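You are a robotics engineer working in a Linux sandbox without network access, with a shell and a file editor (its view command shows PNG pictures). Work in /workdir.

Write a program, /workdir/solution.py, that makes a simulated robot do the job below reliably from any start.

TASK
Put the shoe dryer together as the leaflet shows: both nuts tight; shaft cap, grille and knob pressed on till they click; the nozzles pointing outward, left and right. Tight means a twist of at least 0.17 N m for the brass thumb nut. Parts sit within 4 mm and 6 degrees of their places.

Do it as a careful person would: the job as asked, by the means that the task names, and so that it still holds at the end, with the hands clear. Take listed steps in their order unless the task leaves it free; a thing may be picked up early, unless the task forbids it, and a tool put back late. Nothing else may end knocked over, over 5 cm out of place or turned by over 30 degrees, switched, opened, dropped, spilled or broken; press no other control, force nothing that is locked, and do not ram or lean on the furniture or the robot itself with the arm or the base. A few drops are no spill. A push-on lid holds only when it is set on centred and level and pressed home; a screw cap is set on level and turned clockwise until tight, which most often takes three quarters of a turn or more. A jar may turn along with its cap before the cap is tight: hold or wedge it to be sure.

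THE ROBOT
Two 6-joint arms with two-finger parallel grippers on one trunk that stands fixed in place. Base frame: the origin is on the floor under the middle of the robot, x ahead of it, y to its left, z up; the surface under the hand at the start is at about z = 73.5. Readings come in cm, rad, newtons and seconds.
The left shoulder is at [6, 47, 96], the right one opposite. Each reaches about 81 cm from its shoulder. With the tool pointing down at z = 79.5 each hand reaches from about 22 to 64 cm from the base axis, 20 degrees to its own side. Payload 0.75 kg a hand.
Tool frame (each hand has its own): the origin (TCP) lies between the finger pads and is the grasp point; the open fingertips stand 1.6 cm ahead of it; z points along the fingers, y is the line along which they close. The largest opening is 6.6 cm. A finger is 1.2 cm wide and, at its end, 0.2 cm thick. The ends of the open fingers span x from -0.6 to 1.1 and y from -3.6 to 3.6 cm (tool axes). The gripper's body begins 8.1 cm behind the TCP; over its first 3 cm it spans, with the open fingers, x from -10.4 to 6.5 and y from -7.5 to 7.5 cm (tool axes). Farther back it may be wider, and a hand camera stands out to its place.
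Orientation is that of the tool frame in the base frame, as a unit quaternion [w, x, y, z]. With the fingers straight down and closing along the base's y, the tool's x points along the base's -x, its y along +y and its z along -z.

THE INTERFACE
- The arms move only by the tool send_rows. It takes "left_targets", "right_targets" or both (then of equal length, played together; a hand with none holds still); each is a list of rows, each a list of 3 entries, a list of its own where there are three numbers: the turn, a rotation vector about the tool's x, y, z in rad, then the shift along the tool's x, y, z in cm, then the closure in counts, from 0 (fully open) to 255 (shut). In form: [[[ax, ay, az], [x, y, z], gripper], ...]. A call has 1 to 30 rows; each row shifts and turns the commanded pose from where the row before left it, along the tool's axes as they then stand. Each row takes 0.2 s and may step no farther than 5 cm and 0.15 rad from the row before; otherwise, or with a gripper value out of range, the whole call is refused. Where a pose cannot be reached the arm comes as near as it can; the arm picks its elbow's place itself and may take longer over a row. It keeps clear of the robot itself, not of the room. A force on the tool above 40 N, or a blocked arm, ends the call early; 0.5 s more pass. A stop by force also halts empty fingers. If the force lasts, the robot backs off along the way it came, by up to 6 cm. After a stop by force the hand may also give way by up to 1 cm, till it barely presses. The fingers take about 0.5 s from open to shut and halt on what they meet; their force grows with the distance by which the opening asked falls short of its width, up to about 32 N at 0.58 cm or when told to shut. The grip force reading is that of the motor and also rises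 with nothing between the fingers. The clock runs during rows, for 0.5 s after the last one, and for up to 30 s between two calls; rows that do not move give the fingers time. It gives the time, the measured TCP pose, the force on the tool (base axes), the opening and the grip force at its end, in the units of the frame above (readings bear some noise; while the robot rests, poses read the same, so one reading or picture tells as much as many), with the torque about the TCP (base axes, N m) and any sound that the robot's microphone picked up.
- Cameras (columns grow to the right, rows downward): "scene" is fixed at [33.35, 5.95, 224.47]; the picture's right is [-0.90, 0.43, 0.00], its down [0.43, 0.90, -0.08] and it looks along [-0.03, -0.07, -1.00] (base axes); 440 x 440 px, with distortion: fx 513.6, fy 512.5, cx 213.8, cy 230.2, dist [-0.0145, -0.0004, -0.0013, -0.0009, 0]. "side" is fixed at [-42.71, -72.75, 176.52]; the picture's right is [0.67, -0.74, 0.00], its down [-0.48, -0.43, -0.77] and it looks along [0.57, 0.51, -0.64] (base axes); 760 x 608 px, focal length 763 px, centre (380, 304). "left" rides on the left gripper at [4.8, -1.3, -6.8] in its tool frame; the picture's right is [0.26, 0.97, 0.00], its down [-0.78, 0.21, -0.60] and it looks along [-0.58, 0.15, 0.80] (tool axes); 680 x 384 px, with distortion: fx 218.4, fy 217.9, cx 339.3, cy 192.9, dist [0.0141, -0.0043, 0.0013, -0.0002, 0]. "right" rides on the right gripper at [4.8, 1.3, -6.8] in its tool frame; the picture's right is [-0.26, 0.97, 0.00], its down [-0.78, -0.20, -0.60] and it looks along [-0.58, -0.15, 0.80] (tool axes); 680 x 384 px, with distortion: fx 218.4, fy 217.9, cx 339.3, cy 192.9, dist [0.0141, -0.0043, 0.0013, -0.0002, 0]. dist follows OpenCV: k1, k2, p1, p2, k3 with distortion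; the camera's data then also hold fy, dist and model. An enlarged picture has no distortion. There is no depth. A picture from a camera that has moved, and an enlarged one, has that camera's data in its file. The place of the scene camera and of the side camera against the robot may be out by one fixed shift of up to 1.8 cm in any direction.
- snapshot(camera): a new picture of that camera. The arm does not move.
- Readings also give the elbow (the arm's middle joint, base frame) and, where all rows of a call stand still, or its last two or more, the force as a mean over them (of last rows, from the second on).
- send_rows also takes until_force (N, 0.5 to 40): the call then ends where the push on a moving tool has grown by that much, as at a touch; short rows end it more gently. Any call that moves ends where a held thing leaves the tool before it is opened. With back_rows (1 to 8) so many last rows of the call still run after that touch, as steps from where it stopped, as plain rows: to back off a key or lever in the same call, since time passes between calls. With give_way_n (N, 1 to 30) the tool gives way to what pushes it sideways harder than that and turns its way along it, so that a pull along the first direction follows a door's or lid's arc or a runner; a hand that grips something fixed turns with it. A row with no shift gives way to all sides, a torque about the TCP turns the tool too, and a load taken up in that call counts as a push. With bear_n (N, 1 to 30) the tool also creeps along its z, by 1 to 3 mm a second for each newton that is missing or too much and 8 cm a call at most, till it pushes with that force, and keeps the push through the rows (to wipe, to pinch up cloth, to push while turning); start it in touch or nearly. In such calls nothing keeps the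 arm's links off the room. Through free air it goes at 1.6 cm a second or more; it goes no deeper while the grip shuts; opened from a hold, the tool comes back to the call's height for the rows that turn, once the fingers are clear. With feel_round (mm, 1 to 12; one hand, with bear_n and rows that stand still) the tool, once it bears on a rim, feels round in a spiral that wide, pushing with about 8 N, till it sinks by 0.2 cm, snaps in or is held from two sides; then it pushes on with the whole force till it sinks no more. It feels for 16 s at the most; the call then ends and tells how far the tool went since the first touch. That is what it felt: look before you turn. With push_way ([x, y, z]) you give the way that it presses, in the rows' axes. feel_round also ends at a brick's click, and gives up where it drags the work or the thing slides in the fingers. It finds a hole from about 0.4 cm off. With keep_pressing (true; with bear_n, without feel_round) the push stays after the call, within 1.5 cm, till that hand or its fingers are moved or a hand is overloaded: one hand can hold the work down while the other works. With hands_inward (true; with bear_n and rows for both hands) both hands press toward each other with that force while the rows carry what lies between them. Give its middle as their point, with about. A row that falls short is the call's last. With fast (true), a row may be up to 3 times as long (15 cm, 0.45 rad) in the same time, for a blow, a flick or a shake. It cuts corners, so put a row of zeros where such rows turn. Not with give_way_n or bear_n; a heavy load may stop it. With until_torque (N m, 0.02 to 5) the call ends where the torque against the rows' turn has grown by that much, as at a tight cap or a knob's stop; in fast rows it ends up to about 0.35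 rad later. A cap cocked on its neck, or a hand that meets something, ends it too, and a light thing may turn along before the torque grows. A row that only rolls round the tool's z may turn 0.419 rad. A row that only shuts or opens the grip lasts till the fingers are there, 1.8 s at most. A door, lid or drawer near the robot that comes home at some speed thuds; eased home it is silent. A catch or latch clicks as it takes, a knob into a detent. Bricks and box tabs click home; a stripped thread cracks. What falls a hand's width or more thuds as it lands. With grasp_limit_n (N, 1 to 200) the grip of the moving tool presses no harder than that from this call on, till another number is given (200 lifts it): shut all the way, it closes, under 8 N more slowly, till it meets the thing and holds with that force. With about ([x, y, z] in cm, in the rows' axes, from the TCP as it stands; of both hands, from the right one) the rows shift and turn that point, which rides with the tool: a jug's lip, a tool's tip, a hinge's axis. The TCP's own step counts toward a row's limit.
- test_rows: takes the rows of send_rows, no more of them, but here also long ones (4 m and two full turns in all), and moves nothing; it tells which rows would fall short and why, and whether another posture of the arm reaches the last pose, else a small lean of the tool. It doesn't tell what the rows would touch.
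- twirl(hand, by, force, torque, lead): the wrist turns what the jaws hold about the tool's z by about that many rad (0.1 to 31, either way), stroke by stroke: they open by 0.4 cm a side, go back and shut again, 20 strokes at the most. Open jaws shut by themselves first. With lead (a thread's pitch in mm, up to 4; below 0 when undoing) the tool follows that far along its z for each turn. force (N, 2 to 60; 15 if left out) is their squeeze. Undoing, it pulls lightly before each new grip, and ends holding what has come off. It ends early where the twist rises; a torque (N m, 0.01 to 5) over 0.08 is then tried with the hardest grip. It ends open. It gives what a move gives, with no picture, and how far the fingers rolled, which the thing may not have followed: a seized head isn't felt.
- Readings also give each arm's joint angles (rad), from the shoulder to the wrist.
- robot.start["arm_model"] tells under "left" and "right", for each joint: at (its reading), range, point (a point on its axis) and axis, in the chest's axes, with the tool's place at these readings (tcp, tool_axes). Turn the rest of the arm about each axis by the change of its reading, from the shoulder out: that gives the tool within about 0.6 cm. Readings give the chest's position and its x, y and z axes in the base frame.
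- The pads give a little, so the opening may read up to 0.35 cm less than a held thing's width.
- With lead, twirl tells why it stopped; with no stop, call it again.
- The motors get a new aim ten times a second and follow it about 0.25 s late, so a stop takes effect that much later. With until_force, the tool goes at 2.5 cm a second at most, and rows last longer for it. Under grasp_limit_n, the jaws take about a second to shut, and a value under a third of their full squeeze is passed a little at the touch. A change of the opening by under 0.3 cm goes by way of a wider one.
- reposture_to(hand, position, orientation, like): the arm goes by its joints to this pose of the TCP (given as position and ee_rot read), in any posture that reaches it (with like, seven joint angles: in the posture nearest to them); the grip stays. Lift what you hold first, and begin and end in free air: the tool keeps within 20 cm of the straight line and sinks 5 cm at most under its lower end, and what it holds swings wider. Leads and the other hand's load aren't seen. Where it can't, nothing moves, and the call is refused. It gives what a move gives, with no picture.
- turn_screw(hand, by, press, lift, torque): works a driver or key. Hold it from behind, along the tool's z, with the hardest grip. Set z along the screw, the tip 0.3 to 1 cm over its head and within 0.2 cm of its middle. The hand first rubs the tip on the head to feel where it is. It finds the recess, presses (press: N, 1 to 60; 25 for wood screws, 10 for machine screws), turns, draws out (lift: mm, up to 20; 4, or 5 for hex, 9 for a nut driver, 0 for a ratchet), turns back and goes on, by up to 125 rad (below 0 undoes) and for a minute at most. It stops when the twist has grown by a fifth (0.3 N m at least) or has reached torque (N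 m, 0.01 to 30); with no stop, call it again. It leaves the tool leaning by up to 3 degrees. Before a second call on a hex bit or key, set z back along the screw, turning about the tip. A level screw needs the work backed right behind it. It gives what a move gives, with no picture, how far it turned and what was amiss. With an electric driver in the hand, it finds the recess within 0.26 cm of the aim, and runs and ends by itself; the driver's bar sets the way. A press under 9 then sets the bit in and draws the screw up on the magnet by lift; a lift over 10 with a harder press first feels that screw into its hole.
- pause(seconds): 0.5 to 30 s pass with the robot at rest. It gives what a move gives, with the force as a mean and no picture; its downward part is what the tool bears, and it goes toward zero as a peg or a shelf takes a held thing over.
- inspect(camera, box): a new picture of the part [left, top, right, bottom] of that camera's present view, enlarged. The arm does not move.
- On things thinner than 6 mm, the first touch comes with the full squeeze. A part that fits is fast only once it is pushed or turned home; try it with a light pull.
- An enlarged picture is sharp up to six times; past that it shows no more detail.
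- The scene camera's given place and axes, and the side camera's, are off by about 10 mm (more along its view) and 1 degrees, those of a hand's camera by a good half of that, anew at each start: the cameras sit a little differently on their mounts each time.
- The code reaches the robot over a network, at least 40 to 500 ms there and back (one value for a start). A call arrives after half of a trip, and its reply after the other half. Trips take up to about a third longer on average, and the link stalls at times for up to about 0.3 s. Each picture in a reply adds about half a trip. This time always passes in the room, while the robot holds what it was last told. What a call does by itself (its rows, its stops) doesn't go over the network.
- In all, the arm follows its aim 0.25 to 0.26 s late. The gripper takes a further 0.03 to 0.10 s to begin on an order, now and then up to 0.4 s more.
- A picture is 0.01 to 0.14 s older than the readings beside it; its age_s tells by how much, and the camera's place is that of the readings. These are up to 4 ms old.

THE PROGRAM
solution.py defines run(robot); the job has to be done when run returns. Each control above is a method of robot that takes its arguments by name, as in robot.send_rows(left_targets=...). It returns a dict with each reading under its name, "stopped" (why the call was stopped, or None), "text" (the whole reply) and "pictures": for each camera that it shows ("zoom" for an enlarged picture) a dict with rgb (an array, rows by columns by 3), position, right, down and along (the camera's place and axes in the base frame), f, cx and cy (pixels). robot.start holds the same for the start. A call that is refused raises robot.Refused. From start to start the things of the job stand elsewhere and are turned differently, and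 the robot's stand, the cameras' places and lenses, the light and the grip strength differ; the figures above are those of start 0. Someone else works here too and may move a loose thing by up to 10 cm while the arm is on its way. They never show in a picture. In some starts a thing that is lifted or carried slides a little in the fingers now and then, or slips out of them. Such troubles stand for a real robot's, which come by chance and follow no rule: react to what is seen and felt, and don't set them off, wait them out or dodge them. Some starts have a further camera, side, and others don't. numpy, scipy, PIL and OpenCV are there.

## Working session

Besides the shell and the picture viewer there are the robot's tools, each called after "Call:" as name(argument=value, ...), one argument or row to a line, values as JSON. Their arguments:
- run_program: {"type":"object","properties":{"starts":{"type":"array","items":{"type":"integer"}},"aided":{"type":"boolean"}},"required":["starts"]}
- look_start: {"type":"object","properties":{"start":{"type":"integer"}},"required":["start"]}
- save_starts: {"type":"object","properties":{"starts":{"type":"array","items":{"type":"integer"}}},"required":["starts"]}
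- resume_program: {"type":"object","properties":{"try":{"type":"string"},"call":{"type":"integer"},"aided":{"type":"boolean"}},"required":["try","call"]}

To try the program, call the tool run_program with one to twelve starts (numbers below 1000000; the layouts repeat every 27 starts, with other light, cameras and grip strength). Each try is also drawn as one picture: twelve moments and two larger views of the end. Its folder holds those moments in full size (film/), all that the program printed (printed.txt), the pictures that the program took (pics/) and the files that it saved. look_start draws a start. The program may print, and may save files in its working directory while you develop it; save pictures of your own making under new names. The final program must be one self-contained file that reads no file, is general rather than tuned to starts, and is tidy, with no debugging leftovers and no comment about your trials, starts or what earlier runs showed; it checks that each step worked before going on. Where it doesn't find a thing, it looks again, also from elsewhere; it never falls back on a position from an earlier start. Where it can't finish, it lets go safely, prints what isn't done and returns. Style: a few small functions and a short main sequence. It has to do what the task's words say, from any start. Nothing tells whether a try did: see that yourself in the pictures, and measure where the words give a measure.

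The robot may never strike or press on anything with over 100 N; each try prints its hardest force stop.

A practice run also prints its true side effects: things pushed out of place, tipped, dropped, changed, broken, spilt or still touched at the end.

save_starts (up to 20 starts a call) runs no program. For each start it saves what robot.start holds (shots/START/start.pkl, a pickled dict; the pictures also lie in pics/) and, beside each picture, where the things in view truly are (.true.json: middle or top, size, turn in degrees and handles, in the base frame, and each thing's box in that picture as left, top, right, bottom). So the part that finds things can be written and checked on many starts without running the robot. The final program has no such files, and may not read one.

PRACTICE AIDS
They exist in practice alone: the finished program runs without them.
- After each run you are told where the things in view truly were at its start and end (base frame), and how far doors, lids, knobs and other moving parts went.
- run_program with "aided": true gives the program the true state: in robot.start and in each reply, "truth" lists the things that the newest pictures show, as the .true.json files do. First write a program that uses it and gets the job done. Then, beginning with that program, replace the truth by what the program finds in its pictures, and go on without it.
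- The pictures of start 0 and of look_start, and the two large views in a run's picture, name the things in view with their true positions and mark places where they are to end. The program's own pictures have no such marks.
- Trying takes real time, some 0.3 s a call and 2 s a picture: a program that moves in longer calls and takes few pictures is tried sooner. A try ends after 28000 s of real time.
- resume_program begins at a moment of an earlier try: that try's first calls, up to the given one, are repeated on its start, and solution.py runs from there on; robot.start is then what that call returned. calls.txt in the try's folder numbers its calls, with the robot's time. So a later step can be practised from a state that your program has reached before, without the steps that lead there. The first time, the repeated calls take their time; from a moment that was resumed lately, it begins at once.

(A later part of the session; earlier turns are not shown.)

View /workdir/v/a.png

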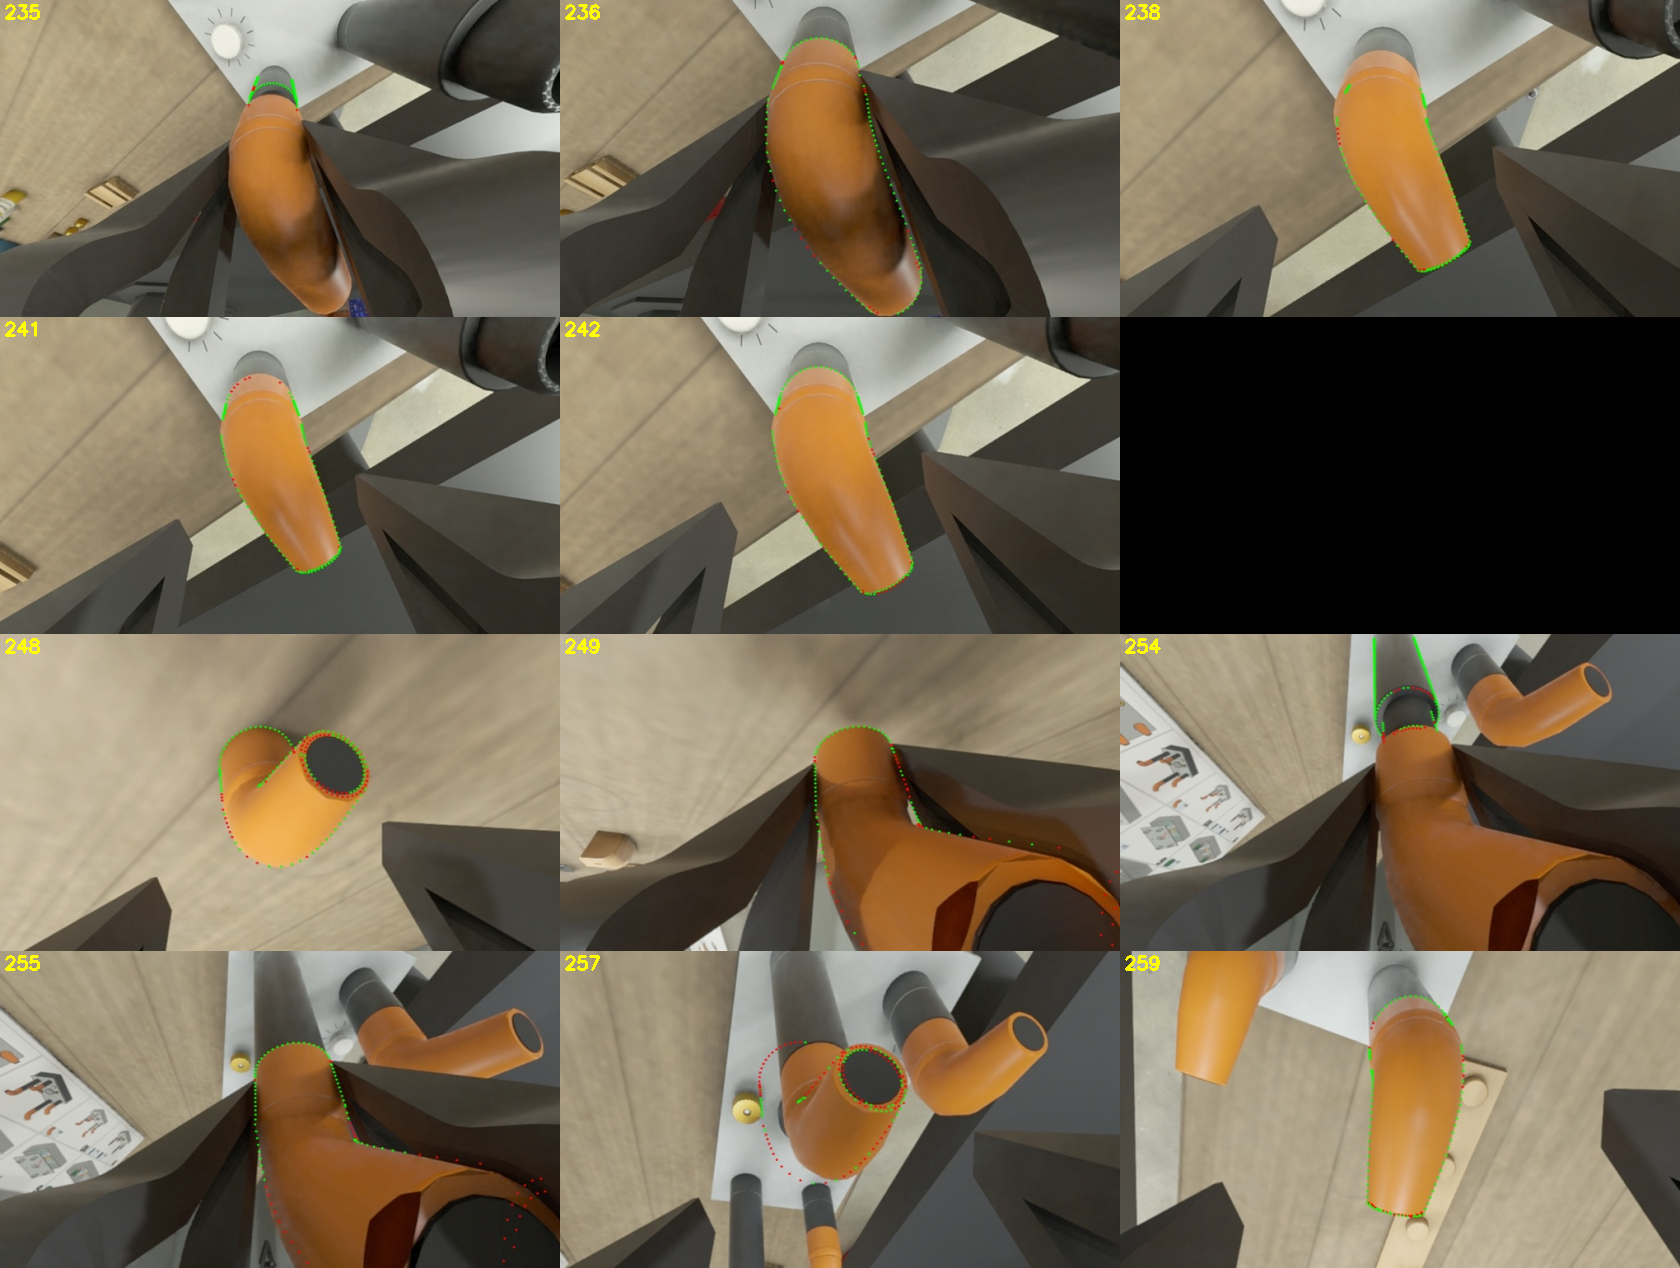

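```bash
cd /workdir && f=runs/029_start46/log.txt; n=$(grep -n "MOVE nozzle" $f | head -1 | cut -d: -f1); tail -n +$n $f | grep -v "found" | cut -c1-120 | awk '/\[o[0-9]/{printf "%s", $1; next} {print}' | head -230
```

```text
MOVE nozzle right True 8.2 [ 38.31 -26.43  77.5 ] [-0.71  0.45 -0.55] [44.57 15.96 92.  ]
  travel right [ 41.96 -28.72  81.31] risk 1.6 46
  track nozzle 0.8 93 [-0.25  0.34 -0.13] [ 2.31 -0.18 -0.81]
[o233]  track nozzle 0.78 92 [ 0.13 -0.02 -0.06] [0.04 0.52 1.01]
[o234]   ease 1.23 left 0.06 [ 4.9  1.7 -2.9] None
  at pick [0.03 0.03 0.04]
  hold 0.25 104 3.37 [ 0.22 -0.01  0.36  0.21 -1.85 -0.66]
[o235]  travel right [ 44.38  15.61 100.54] risk 1.4 42
  housing 0.0 0 [0. 0. 0.] [0. 0. 0.]
[o236]  hold 0.28 103 3.32 [ 0.23  0.07  0.02 -0.11  1.05 -0.08]
[o237]  seat 0.64 103 [ 0.02  0.06 -0.07] load off [-0.17  0.    4.99 -1.   -0.86  0.11]
[o238]  hold 0.37 103 3.32 [ 0.52  0.09  0.25 -0.26  5.81  0.52]
[o239]  seat 0.71 70 [ 0.02 -0.01 -0.19] load off [-0.31  0.06  2.19 -5.02  4.22  0.23]
[o240]      0 [-0.31  0.06] -0.11 [1.4 2.4 1.6] [ 5.02 -4.22 -0.23] [0. 0.]
      1 [-0.2   0.24] -0.76 [1.9 5.9 8.1] [ 3.16 -2.65 -0.33] [0. 0.]
   lower [-0.   -0.    1.54] [1.9 5.9 8.1]
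   press 6 1.54 [-1.7 -1.6  1.8] [-0.18  0.2  -0.31  0.23  0.01 -0.15]
   press 8 1.5 [0.8 4.7 8.1] [-0.16  0.93  0.01  0.61  1.34 -0.58]
   press 10 1.48 [0.4 2.2 6.8] [-0.08  1.04  0.16  0.97  1.   -0.67]
   press 12 1.46 [0.9 2.6 9.8] [-0.01  1.52  0.66  0.55  1.35 -0.2 ]
  hold 0.31 104 3.32 [ 0.41 -0.11  0.07  0.32  1.16 -0.16]
[o241]   in 1.07 [0.06 0.07 1.  ]
  housing 0.0 0 [0. 0. 0.] [0. 0. 0.]
[o242]  hold 0.27 104 3.32 [ 0.26 -0.05 -0.1   0.32  1.9   0.04]
[o243]  seat 0.62 96 [-0.06 -0.07 -0.11] load off [-0.53  0.2   4.37 -4.42  3.54  0.6 ]
[o244]  hold 0.27 105 3.32 [-0.08  0.12 -0.09 -0.32  1.16  1.17]
[o245]  seat 0.59 90 [ 0.02 -0.02 -0.08] load off [-0.02 -0.05  2.87  0.    0.06 -0.34]
[o246]      0 [-0.02 -0.05] 0.57 [ 3.4  8.7 -1.1] [-0.   -0.06  0.34] [0. 0.]
      1 [ 0.04 -0.07] 0.67 [ 3.5  8.7 -0.3] [-0.16  0.03  0.26] [0. 0.]
      2 [ 0.07 -0.07] 0.71 [3.3 6.2 0.2] [-0.31  0.07  0.49] [0. 0.]
      3 [ 0.12 -0.06] 0.79 [ 2.4  4.9 -0.2] [-0.52  0.26  0.45] [0. 0.]
      4 [ 0.16 -0.04] 0.8 [3.1 5.3 0.1] [-0.64  0.38  0.55] [0. 0.]
      5 [ 0.08 -0.08] 0.51 [ 2.6  6.4 -1.1] [-0.64  0.39  0.58] [0. 0.]
      6 [-0.03 -0.08] 0.25 [ 2.   3.6 -0.5] [-0.44  0.51  0.49] [0. 0.]
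      7 [-0.04 -0.08] 0.27 [ 1.3  0.7 -0.6] [-0.44  0.51  0.49] [0. 0.]
      8 [-0.02 -0.03] 0.34 [2.3 2.  0.1] [-0.7   0.67  0.56] [0. 0.]
      9 [-0. -0.] 0.4 [ 1.5  0.7 -0.3] [-0.77  0.82  0.56] [0. 0.]
      10 [-0.01  0.01] 0.45 [ 0.  -1.4 -0.5] [-0.77  0.82  0.55] [0. 0.]
      11 [0.01 0.07] 0.51 [-0.3 -0.5  1.2] [-1.09  1.01  0.41] [0. 0.]
      12 [0.04 0.06] 0.53 [ 0.4 -0.3  0.4] [-1.06  1.04  0.57] [0. 0.]
      13 [-0.01 -0.02] 0.39 [-1.6 -2.1 -0.9] [-0.76  0.65  0.66] [0. 0.]
      14 [-0.03 -0.  ] 0.4 [ 1.1 -1.  -0.1] [-0.76  0.65  0.66] [0. 0.]
      15 [-0.04 -0.01] 0.4 [-1.3 -3.3 -0.7] [-0.76  0.65  0.66] [0. 0.]
      16 [-0.02  0.01] 0.41 [-0.1 -1.7  0.2] [-0.76  0.65  0.65] [0. 0.]
      17 [-0.26  0.13] 0.36 [-2.5 -4.9 -1. ] [-0.8   0.34  0.12] [0. 0.]
      18 [-0.18  0.11] 0.38 [-2.7 -6.5 -1.7] [-0.92  0.25 -0.13] [0. 0.]
      19 [-0.04  0.04] 0.41 [-2.  -2.4  1.2] [-0.84  0.29 -0.09] [0. 0.]
      20 [ 0.09 -0.04] 0.45 [-0.6 -1.   0.6] [-0.64  0.69  0.02] [0. 0.]
      21 [ 0.16 -0.03] 0.47 [ 0.7 -0.6  1.4] [-0.81  0.9   0.16] [0. 0.]
      22 [ 0.15 -0.06] 0.37 [-1.5 -3.8 -0.5] [-0.74  0.76  0.17] [0. 0.]
      23 [ 0.15 -0.09] 0.2 [-0.4 -3.   0.4] [-0.54  0.57  0.2 ] [0. 0.]
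      24 [ 0.03 -0.02] 0.21 [-0.8 -2.   0.5] [-0.54  0.58  0.22] [0. 0.]
      25 [ 0.02 -0.01] 0.18 [1.5 2.2 1.3] [-0.52  0.65  0.48] [0. 0.]
      26 [0.04 0.02] 0.11 [1.9 2.5 1.9] [-0.63  0.66  0.37] [0. 0.]
      27 [0.03 0.02] 0.06 [0.4 1.9 1.3] [-0.63  0.66  0.38] [0. 0.]
      28 [0.03 0.01] 0.04 [0.7 1.2 2.1] [-0.73  0.74  0.53] [0. 0.]
      29 [0.02 0.02] -0.07 [1.4 2.3 2.1] [-0.68  0.76  0.44] [0. 0.]
      30 [0.03 0.04] -0.17 [0.  1.5 1.4] [-0.68  0.76  0.45] [0. 0.]
      31 [-0.28  0.1 ] -0.56 [0.1 0.  0.4] [-0.67  0.25  0.09] [0. 0.]
   lower [-0.   -0.    1.74] [0.1 0.  0.4]
   lower [ 0.11 -0.02  1.37] [0.4 1.8 0.6]
   lower [0.13 0.05 1.22] [-0.3  1.2  2.4]
   lower [0.12 0.14 1.14] [-1.1  1.1  4.7]
   press 6 1.0 [-1.9 -3.3  4.2] [ 0.02  2.09  0.84  0.81  0.08 -0.6 ]
   press 8 0.8 [-0.7  1.9 11.8] [-0.07  2.46  1.27  0.07  0.61  0.32]
   press 10 0.78 [-0.5  2.   8.7] [ 0.12  2.3   0.87 -1.07  0.65  1.6 ]
   press 12 0.68 [-1.1  0.1  8.7] [ 0.11  2.67  0.95 -1.12  0.83  1.52]
  hold 0.28 104 3.32 [-0.24  0.03  0.06 -0.32  0.85 -0.55]
[o247]   in 0.68 [-0.01 -0.02  1.  ]
    TEXT 1093 heard: thud
  housing 0.0 0 [0. 0. 0.] [0. 0. 0.]
[o248]  track nozzle 0.21 126 [ 0.66 -1.13 -0.1 ] [-1.05 -3.24 -4.25]
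[o249]Trouble: the nozzle is not to be seen in its place
  travel right [ 24. -66. 106.] risk 1.1 33
  travel left [ 42.79  18.43 106.55] risk 0.9 25
  housing 0.88 87 [ 0.14  0.   -0.03] [-0.01  0.06  0.03]
[o250]  track nozzle 0.18 164 [0.11 0.16 0.55] [-0.31 -3.18  1.28]
[o251]  travel left [ 45.27  20.08 104.1 ] risk 0.6 18
[o252]  travel left [ 24.  66. 106.] risk 0.8 24
  housing 0.7 242 [-0.06  0.    0.01] [-0.01 -0.02  0.15]
[o253][o254]MOVE nozzle left True 8.7 [45.04 27.5  76.09] [ 0.4   0.11 -0.91] [44.57 15.96 92.  ]
  travel left [43.22 27.01 81.3 ] risk 2.1 32
  track nozzle 0.7 92 [ 0.45  0.1  -0.77] [-6.31  2.31 -2.15]
[o255]  track nozzle 0.65 114 [ 0.02 -0.02 -0.09] [-1.7   1.11 -0.96]
[o256]   ease 1.58 left 0.37 [-2.5  2.6  5.6] stopped in row 4 (left hand): the force 
   ease 0.37 left 0.37 [-1.8  2.1  6.4] stopped in row 1 (left hand): the force 
  at pick [-0.12  0.09  0.34]
  hold 0.66 99 3.28 [ 0.08  0.11 -0.24 -0.37 -1.65 -1.03]
[o257]  travel left [43.7  15.83 99.25] risk 2.1 37
  housing 0.91 37 [-0.17 -0.06 -0.1 ] [ 0.06  0.03 -0.22]
[o258]  hold 0.71 101 3.26 [ 0.01 -0.01 -0.03 -0.26 -0.88 -0.29]
[o259]  seat 0.68 254 [ 0.1  -0.05 -0.1 ] load off [-0.46 -0.14  5.8  -0.08  0.41 -0.94]
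[o260]  hold 0.65 101 3.26 [-0.   -0.01 -0.03 -0.01 -0.53  0.1 ]
[o261]  seat 0.64 210 [-0.06 -0.07 -0.25] load off [0.25 0.34 3.05 0.2  1.27 0.1 ]
[o262]      0 [0.25 0.34] 0.75 [-2.3  2.5  1.2] [-0.2  -1.27 -0.1 ] [0. 0.]
      1 [0.37 0.3 ] 0.72 [-0.7  3.4  1.6] [-0.18 -0.64 -0.79] [0. 0.]
      2 [0.13 0.02] 0.78 [-0.9  3.4  1.4] [-0.02 -0.6  -0.62] [0. 0.]
      3 [ 0.04 -0.02] 0.55 [-2.1  2.7  1. ] [-0.17 -0.71 -0.61] [0. 0.]
      4 [ 0.05 -0.04] 0.46 [-0.7  3.5  1.1] [-0.17 -0.72 -0.61] [0. 0.]
      5 [-0.02 -0.07] 0.41 [0.2 1.4 1.9] [ 0.16 -0.56 -0.61] [0. 0.]
      6 [-0.05 -0.09] 0.3 [1.  1.3 2. ] [ 0.19 -0.64 -0.78] [0. 0.]
      7 [-0.06 -0.11] 0.12 [0.5 1.5 0.8] [ 0.18 -0.67 -0.62] [0. 0.]
      8 [-0.06 -0.11] 0.08 [-0.3 -0.1  0.7] [ 0.27 -0.67 -0.7 ] [0. 0.]
      9 [-0.06 -0.14] 0.06 [ 0.7 -2.6  1.1] [ 0.23 -0.44 -0.38] [0. 0.]
      10 [ 0.02 -0.03] 0.06 [ 1.1 -0.9  0.8] [ 0.23 -0.46 -0.39] [0. 0.]
      11 [0.02 0.  ] 0.04 [ 0.7 -0.5  0. ] [ 0.32 -0.38 -0.48] [0. 0.]
      12 [0.02 0.01] 0.0 [ 0.3 -0.7  0.7] [ 0.55 -0.31 -0.39] [0. 0.]
      13 [ 0.01 -0.  ] -0.03 [ 0.9 -0.3  2. ] [ 0.63 -0.31 -0.31] [0. 0.]
      14 [ 0.01 -0.01] -0.03 [-1.2  0.1  3.7] [ 0.54 -0.23 -0.25] [0. 0.]
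      15 [ 0.03 -0.01] -0.04 [-0.8  1.   4.1] [ 0.54 -0.08 -0.26] [0. 0.]
      16 [0.03 0.02] -0.04 [0.2 0.5 5.4] [ 0.62  0.08 -0.34] [0. 0.]
      17 [0.02 0.02] -0.04 [0.2 0.1 6.4] [ 0.69  0.23 -0.27] [0. 0.]
      18 [0.02 0.01] -0.04 [1.2 0.3 5.8] [ 0.84  0.39 -0.27] [-0.08  0.  ]
      19 [0.01 0.02] -0.06 [0.2 0.1 7. ] [ 0.82  0.46 -0.11] [-0.08  0.  ]
      20 [-0.02 -0.  ] -0.08 [ 0.6 -0.5  5.7] [ 0.75  0.54 -0.21] [-0.12  0.  ]
      21 [-0.09 -0.01] -0.09 [ 1.7 -1.8  6.2] [ 0.74  0.61 -0.04] [-0.12  0.  ]
      22 [-0.12 -0.01] -0.11 [ 2.3 -1.7  6. ] [ 0.74  0.6  -0.04] [-0.12  0.  ]
      23 [-0.15 -0.03] -0.13 [ 2.3 -0.3  7.1] [ 0.83  0.69 -0.13] [-0.12  0.  ]
      24 [-0.17 -0.07] -0.14 [-0.1  1.1  7.8] [0.82 0.69 0.02] [0.16 0.  ]
      25 [-0.06 -0.05] -0.13 [-1.3  1.5  8.6] [0.56 0.83 0.08] [0.16 0.  ]
  housing 0.9 34 [-0.27 -0.08 -0.15] [ 0.05  0.03 -0.19]
[o263]  hold 0.71 98 3.26 [ 0.02 -0.02  0.13  0.38  1.66  0.26]
[o264]  seat 0.67 252 [ 0.03 -0.06 -0.22] load off [-0.    0.19  4.88  0.86 -2.4   0.85]
[o265]  hold 0.71 99 3.26 [-0.03 -0.    0.01  0.14  0.67  0.41]
[o266]  seat 0.65 210 [ 0.05 -0.07 -0.23] load off [ 0.09  0.02  3.32 -0.51 -0.36  0.52]
[o267]      0 [0.09 0.02] 1.02 [-1.1  0.   1.7] [ 0.51  0.36 -0.52] [0.16 0.  ]
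      1 [0.09 0.06] 0.69 [-0.9  0.8  0.5] [ 0.46  0.16 -0.59] [0.16 0.  ]
      2 [0.12 0.05] 0.45 [-0.1  1.1  0.3] [ 0.47  0.13 -0.59] [0.16 0.  ]
      3 [0.13 0.07] 0.17 [-1.7  1.8  1.2] [ 0.32 -0.07 -0.59] [0.16 0.  ]
      4 [0.14 0.06] -0.04 [-1.8  1.9  1.8] [ 0.34 -0.09 -0.75] [0.16 0.  ]
      5 [0.12 0.06] -0.26 [-2.1  3.1  1.9] [ 0.03 -0.28 -0.59] [0.16 0.  ]
      6 [0.15 0.05] -0.43 [-2.   3.1  1.4] [ 0.03 -0.3  -0.59] [0.16 0.  ]
   lower [-0.   -0.    1.87] [-2.   3.1  1.4]
   lower [ 0.   -0.01  1.26] [-2.3  3.3  1.2]
   lower [ 0.02 -0.05  0.67] [-0.7  3.7  1.6]
   lower [ 0.02 -0.08  0.54] [-1.8  3.1  1. ]
   lower [ 0.02 -0.07  0.34] [-1.3  2.5  1.9]
   lower [ 0.04 -0.07  0.18] [-0.7  2.8  0.8]
   lower [ 0.06 -0.1   0.13] [-1.   2.2  2.6]
   lower [ 0.08 -0.13  0.13] [-1.7  2.6  4.3]
   lower [ 0.1  -0.16  0.12] [-1.6  4.   5.8]
   lower [ 0.12 -0.16  0.1 ] [-1.4  1.8  6.6]
   lower [ 0.17 -0.16  0.07] [-1.6  3.1  7.9]
  hold 0.67 99 3.26 [ 0.02 -0.02 -0.09 -0.21 -0.3   0.35]
[o268]   in 0.09 [-0.01 -0.    1.  ]
  housing 0.75 48 [-0.18 -0.05 -0.13] [ 0.04  0.14 -0.42]
[o269]  track nozzle 0.7 86 [ 0.17  0.07 -0.05] [-0.67  2.95  1.21]
[o270]  FINAL nozzle False [ 0.58 -0.06 -0.21 -0.63  2.46  1.45]
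== done nozzle call 1184 cpu 160 wall 1667
MOVE nozzle right True 5.8 [ 44.18 -39.75  76.63] [ 0.45 -0.57 -0.69] [36.59 16.57 86.  ]
  travel left [ 24.  66. 106.] risk 1.9 39
  travel right [ 41.67 -36.57  81.53] risk 1.2 35
  track nozzle 0.76 129 [ 0.17 -0.32 -0.02] [0.52 0.52 1.56]
[o271]  track nozzle 0.73 128 [-0.08  0.01 -0.09] [0.29 0.38 0.24]
[o272]   ease 1.57 left 0.07 [-2.2 -1.2  3. ] None
  at pick [ 0.05  0.02 -0.04]
  hold 0.73 108 3.29 [-0.02  0.03 -0.16 -0.02  1.42 -0.6 ]
[o273]  travel right [36.49 16.43 94.39] risk 1.1 33
  housing 0.56 68 [ 0.98 -0.29  0.28] [-0.71  0.09  0.28]
[o274]  hold 0.75 109 3.29 [-0.01 -0.    0.05 -0.   -0.63  0.39]
[o275]  seat 0.68 159 [ 0.09  0.08 -0.01] load off [-0.45 -0.33  4.33 -0.82 -0.5   0.03]
[o276]  hold 0.75 109 3.29 [-0.01 -0.    0.02  0.02 -0.27  0.03]
[o277]  seat 0.64 138 [-0.01 -0.02 -0.11] load off [0.02 0.38 3.49 0.49 0.03 0.11]
[o278]      0 [0.02 0.38] 1.19 [-2.4 -7.6 -0.5] [-0.49 -0.03 -0.11] [0. 0.]
      1 [0.02 0.44] 0.74 [2.2 4.1 0.3] [-0.65  0.07 -0.16] [0. 0.]
      2 [-0.02  0.04] -0.41 [2.1 6.9 0.6] [ 0.09 -0.24 -0.19] [0. 0.]
   lower [-0.   -0.    1.89] [2.1 6.9 0.6]
   lower [-0.02 -0.02  1.54] [2.3 5.2 0.2]
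   lower [0.06 0.06 1.49] [2.7 4.5 0.9]
   lower [0.1  0.12 1.32] [1.8 3.  0.6]
   lower [0.15 0.2  1.34] [0.5 2.9 0.9]
   lower [0.15 0.17 0.98] [1.5 2.6 1.3]
   lower [0.17 0.13 0.54] [0.7 2.6 1.1]
   lower [0.18 0.04 0.19] [0.  0.7 1.2]
   lower [0.19 0.01 0.03] [1.4 2.4 3. ]
   lower [0.2  0.04 0.03] [1.3 2.2 3.4]
   lower [0.23 0.1  0.02] [1.9 4.  5. ]
  hold 0.73 109 3.29 [ 0.05  0.   -0.09 -0.09  1.46 -0.35]
[o279]   in 0.05 [ 0.   -0.01  1.  ]
  housing 0.83 47 [ 0.01 -0.09  0.01] [ 0.17 -0.09 -0.1 ]
[o280]  track nozzle 0.75 104 [ 0.12  0.22 -0.04] [ 0.63 -0.69 -1.26]
[o281]  FINAL nozzle False [ 0.25  0.19 -0.08  1.11 -0.65 -0.91]
== done nozzle call 1221 cpu 164 wall 1719
MOVE nozzle right True 3.6 [ 38.18 -19.17  77.45] [ 0.11 -0.04 -0.99] [43.01 -4.38 92.  ]
  travel right [ 37.24 -18.8   86.65] risk 1.3 38
  track nozzle 0.64 119 [-0.14  0.17 -0.31] [ 2.29 -0.86 -1.85]
[o282]  track nozzle 0.64 114 [ 0.01  0.02 -0.01] [ 0.3   0.17 -0.25]
[o283]   ease 1.33 left 0.34 [-1.8 -1.2  1.3] None
   ease 0.34 left 0.16 [1.4 0.6 1.9] None
  at pick [-0.02 -0.11 -0.12]
  hold 0.65 112 3.28 [ 0.06  0.12 -0.18  0.12 -0.16  0.33]
[o284]  travel right [ 42.97  -4.9  100.15] risk 2.0 58
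  housing 0.81 85 [-0.06 -0.03  0.  ] [-0.02  0.01  0.07]
[o285]  hold 0.73 124 3.28 [ 0.01 -0.01 -0.01  0.03  0.22  0.02]
[o286]  seat 0.81 164 [ 0.03  0.05 -0.07] load off [ 0.17  0.08  5.72  1.42 -0.89 -0.11]
[o287]  hold 0.72 124 3.28 [ 0.01  0.01 -0.01 -0.12  0.22 -0.02]
[o288]  seat 0.83 149 [ 0.13  0.07 -0.06] load off [-0.13 -0.19  2.39 -0.71  0.32  0.07]
[o289]      0 [-0.13 -0.19] 0.09 [2.2 1.7 1.2] [ 0.71 -0.32 -0.07] [0. 0.]
      1 [-0.17 -0.12] 0.01 [-6.  -5.8 -3.5] [ 0.71 -0.32 -0.07] [0. 0.]
      2 [-0.01  0.03] -0.01 [-5.1 -6.7 -3.6] [ 0.71 -0.32 -0.07] [0. 0.]
      3 [-0.    0.04] -0.0 [-2.5 -3.   0. ] [ 0.71 -0.32 -0.07] [0. 0.]
      4 [0.05 0.08] -0.03 [1.8 2.7 1.5] [ 0.56 -0.15 -0.06] [0. 0.]
      5 [0.02 0.07] -0.34 [2.3 2.9 1.8] [ 0.64 -0.24 -0.06] [0. 0.]
      6 [-0.07 -0.  ] -0.85 [4.  3.9 2.2] [ 0.94 -0.59  0.09] [0. 0.]
   lower [-0.   -0.    1.45] [4.  3.9 2.2]
   lower [-0.01 -0.02  0.53] [3.6 4.1 1.6]
   lower [-0.01 -0.04  0.3 ] [4.  5.  1.9]
   lower [ 0.01 -0.03  0.2 ] [2.9 4.7 1.8]
   lower [0.06 0.04 0.04] [4.7 5.7 6.2]
   lower [0.06 0.04 0.04] [4.5 5.7 7.3]
  hold 0.73 114 3.28 [ 0.02  0.02 -0.03 -0.23  0.88 -0.31]
[o290]   in 0.08 [0.01 0.01 1.  ]
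  housing 0.85 77 [0.03 0.21 0.08] [0.03 0.02 0.21]
[o291]  track nozzle 0.69 142 [ 0.09  0.11 -0.17] [ 0.12 -0.19  0.19]
[o292]  FINAL nozzle False [ 0.26  0.26 -0.14 -0.34  0.34  0.35]
== done nozzle call 1256 cpu 168 wall 1767
MOVE nozzle right True 6.9 [ 51.2  -19.04  76.  ] [ 0.07 -0.11 -0.99] [35.04 -3.77 86.  ]
  travel right [ 50.9  -18.53  81.58] risk 1.6 47
  track nozzle 0.62 159 [ 0.19  0.08 -0.22] [-5.92 -9.27  1.45]
[o293]  track nozzle 0.58 139 [-0.03 -0.    0.03] [-0.29  0.96 -0.24]
[o294]   ease 1.5 left 0.18 [-5.1 -2.9  4.3] None
  at pick [-0.04  0.03  0.17]
  hold 0.38 114 3.32 [-0.19 -0.19  0.02  0.36 -2.71 -3.1 ]
[o295]  travel right [34.32 -3.48 94.02] risk 2.2 48
  housing 0.0 0 [0. 0. 0.] [0. 0. 0.]
[o296]  hold 0.54 115 3.31 [ 0.03 -0.01  0.    0.03 -0.16 -1.11]
[o297]  seat 0.74 82 [ 0.12 -0.05 -0.05] load off [-0.02  0.17  5.3  -2.08 -1.41 -0.08]
[o298]  hold 0.57 116 3.31 [ 0.02 -0.03 -0.02 -0.28  0.13 -0.84]
[o299]  seat 0.31 134 [ 0.07 -0.02  0.17] load off [ 0.16 -0.17  2.89 -0.39  1.3   0.1 ]
[o300]      0 [ 0.16 -0.17] 0.59 [0.8 1.  1.3] [ 0.39 -1.3  -0.1 ] [0. 0.]
```

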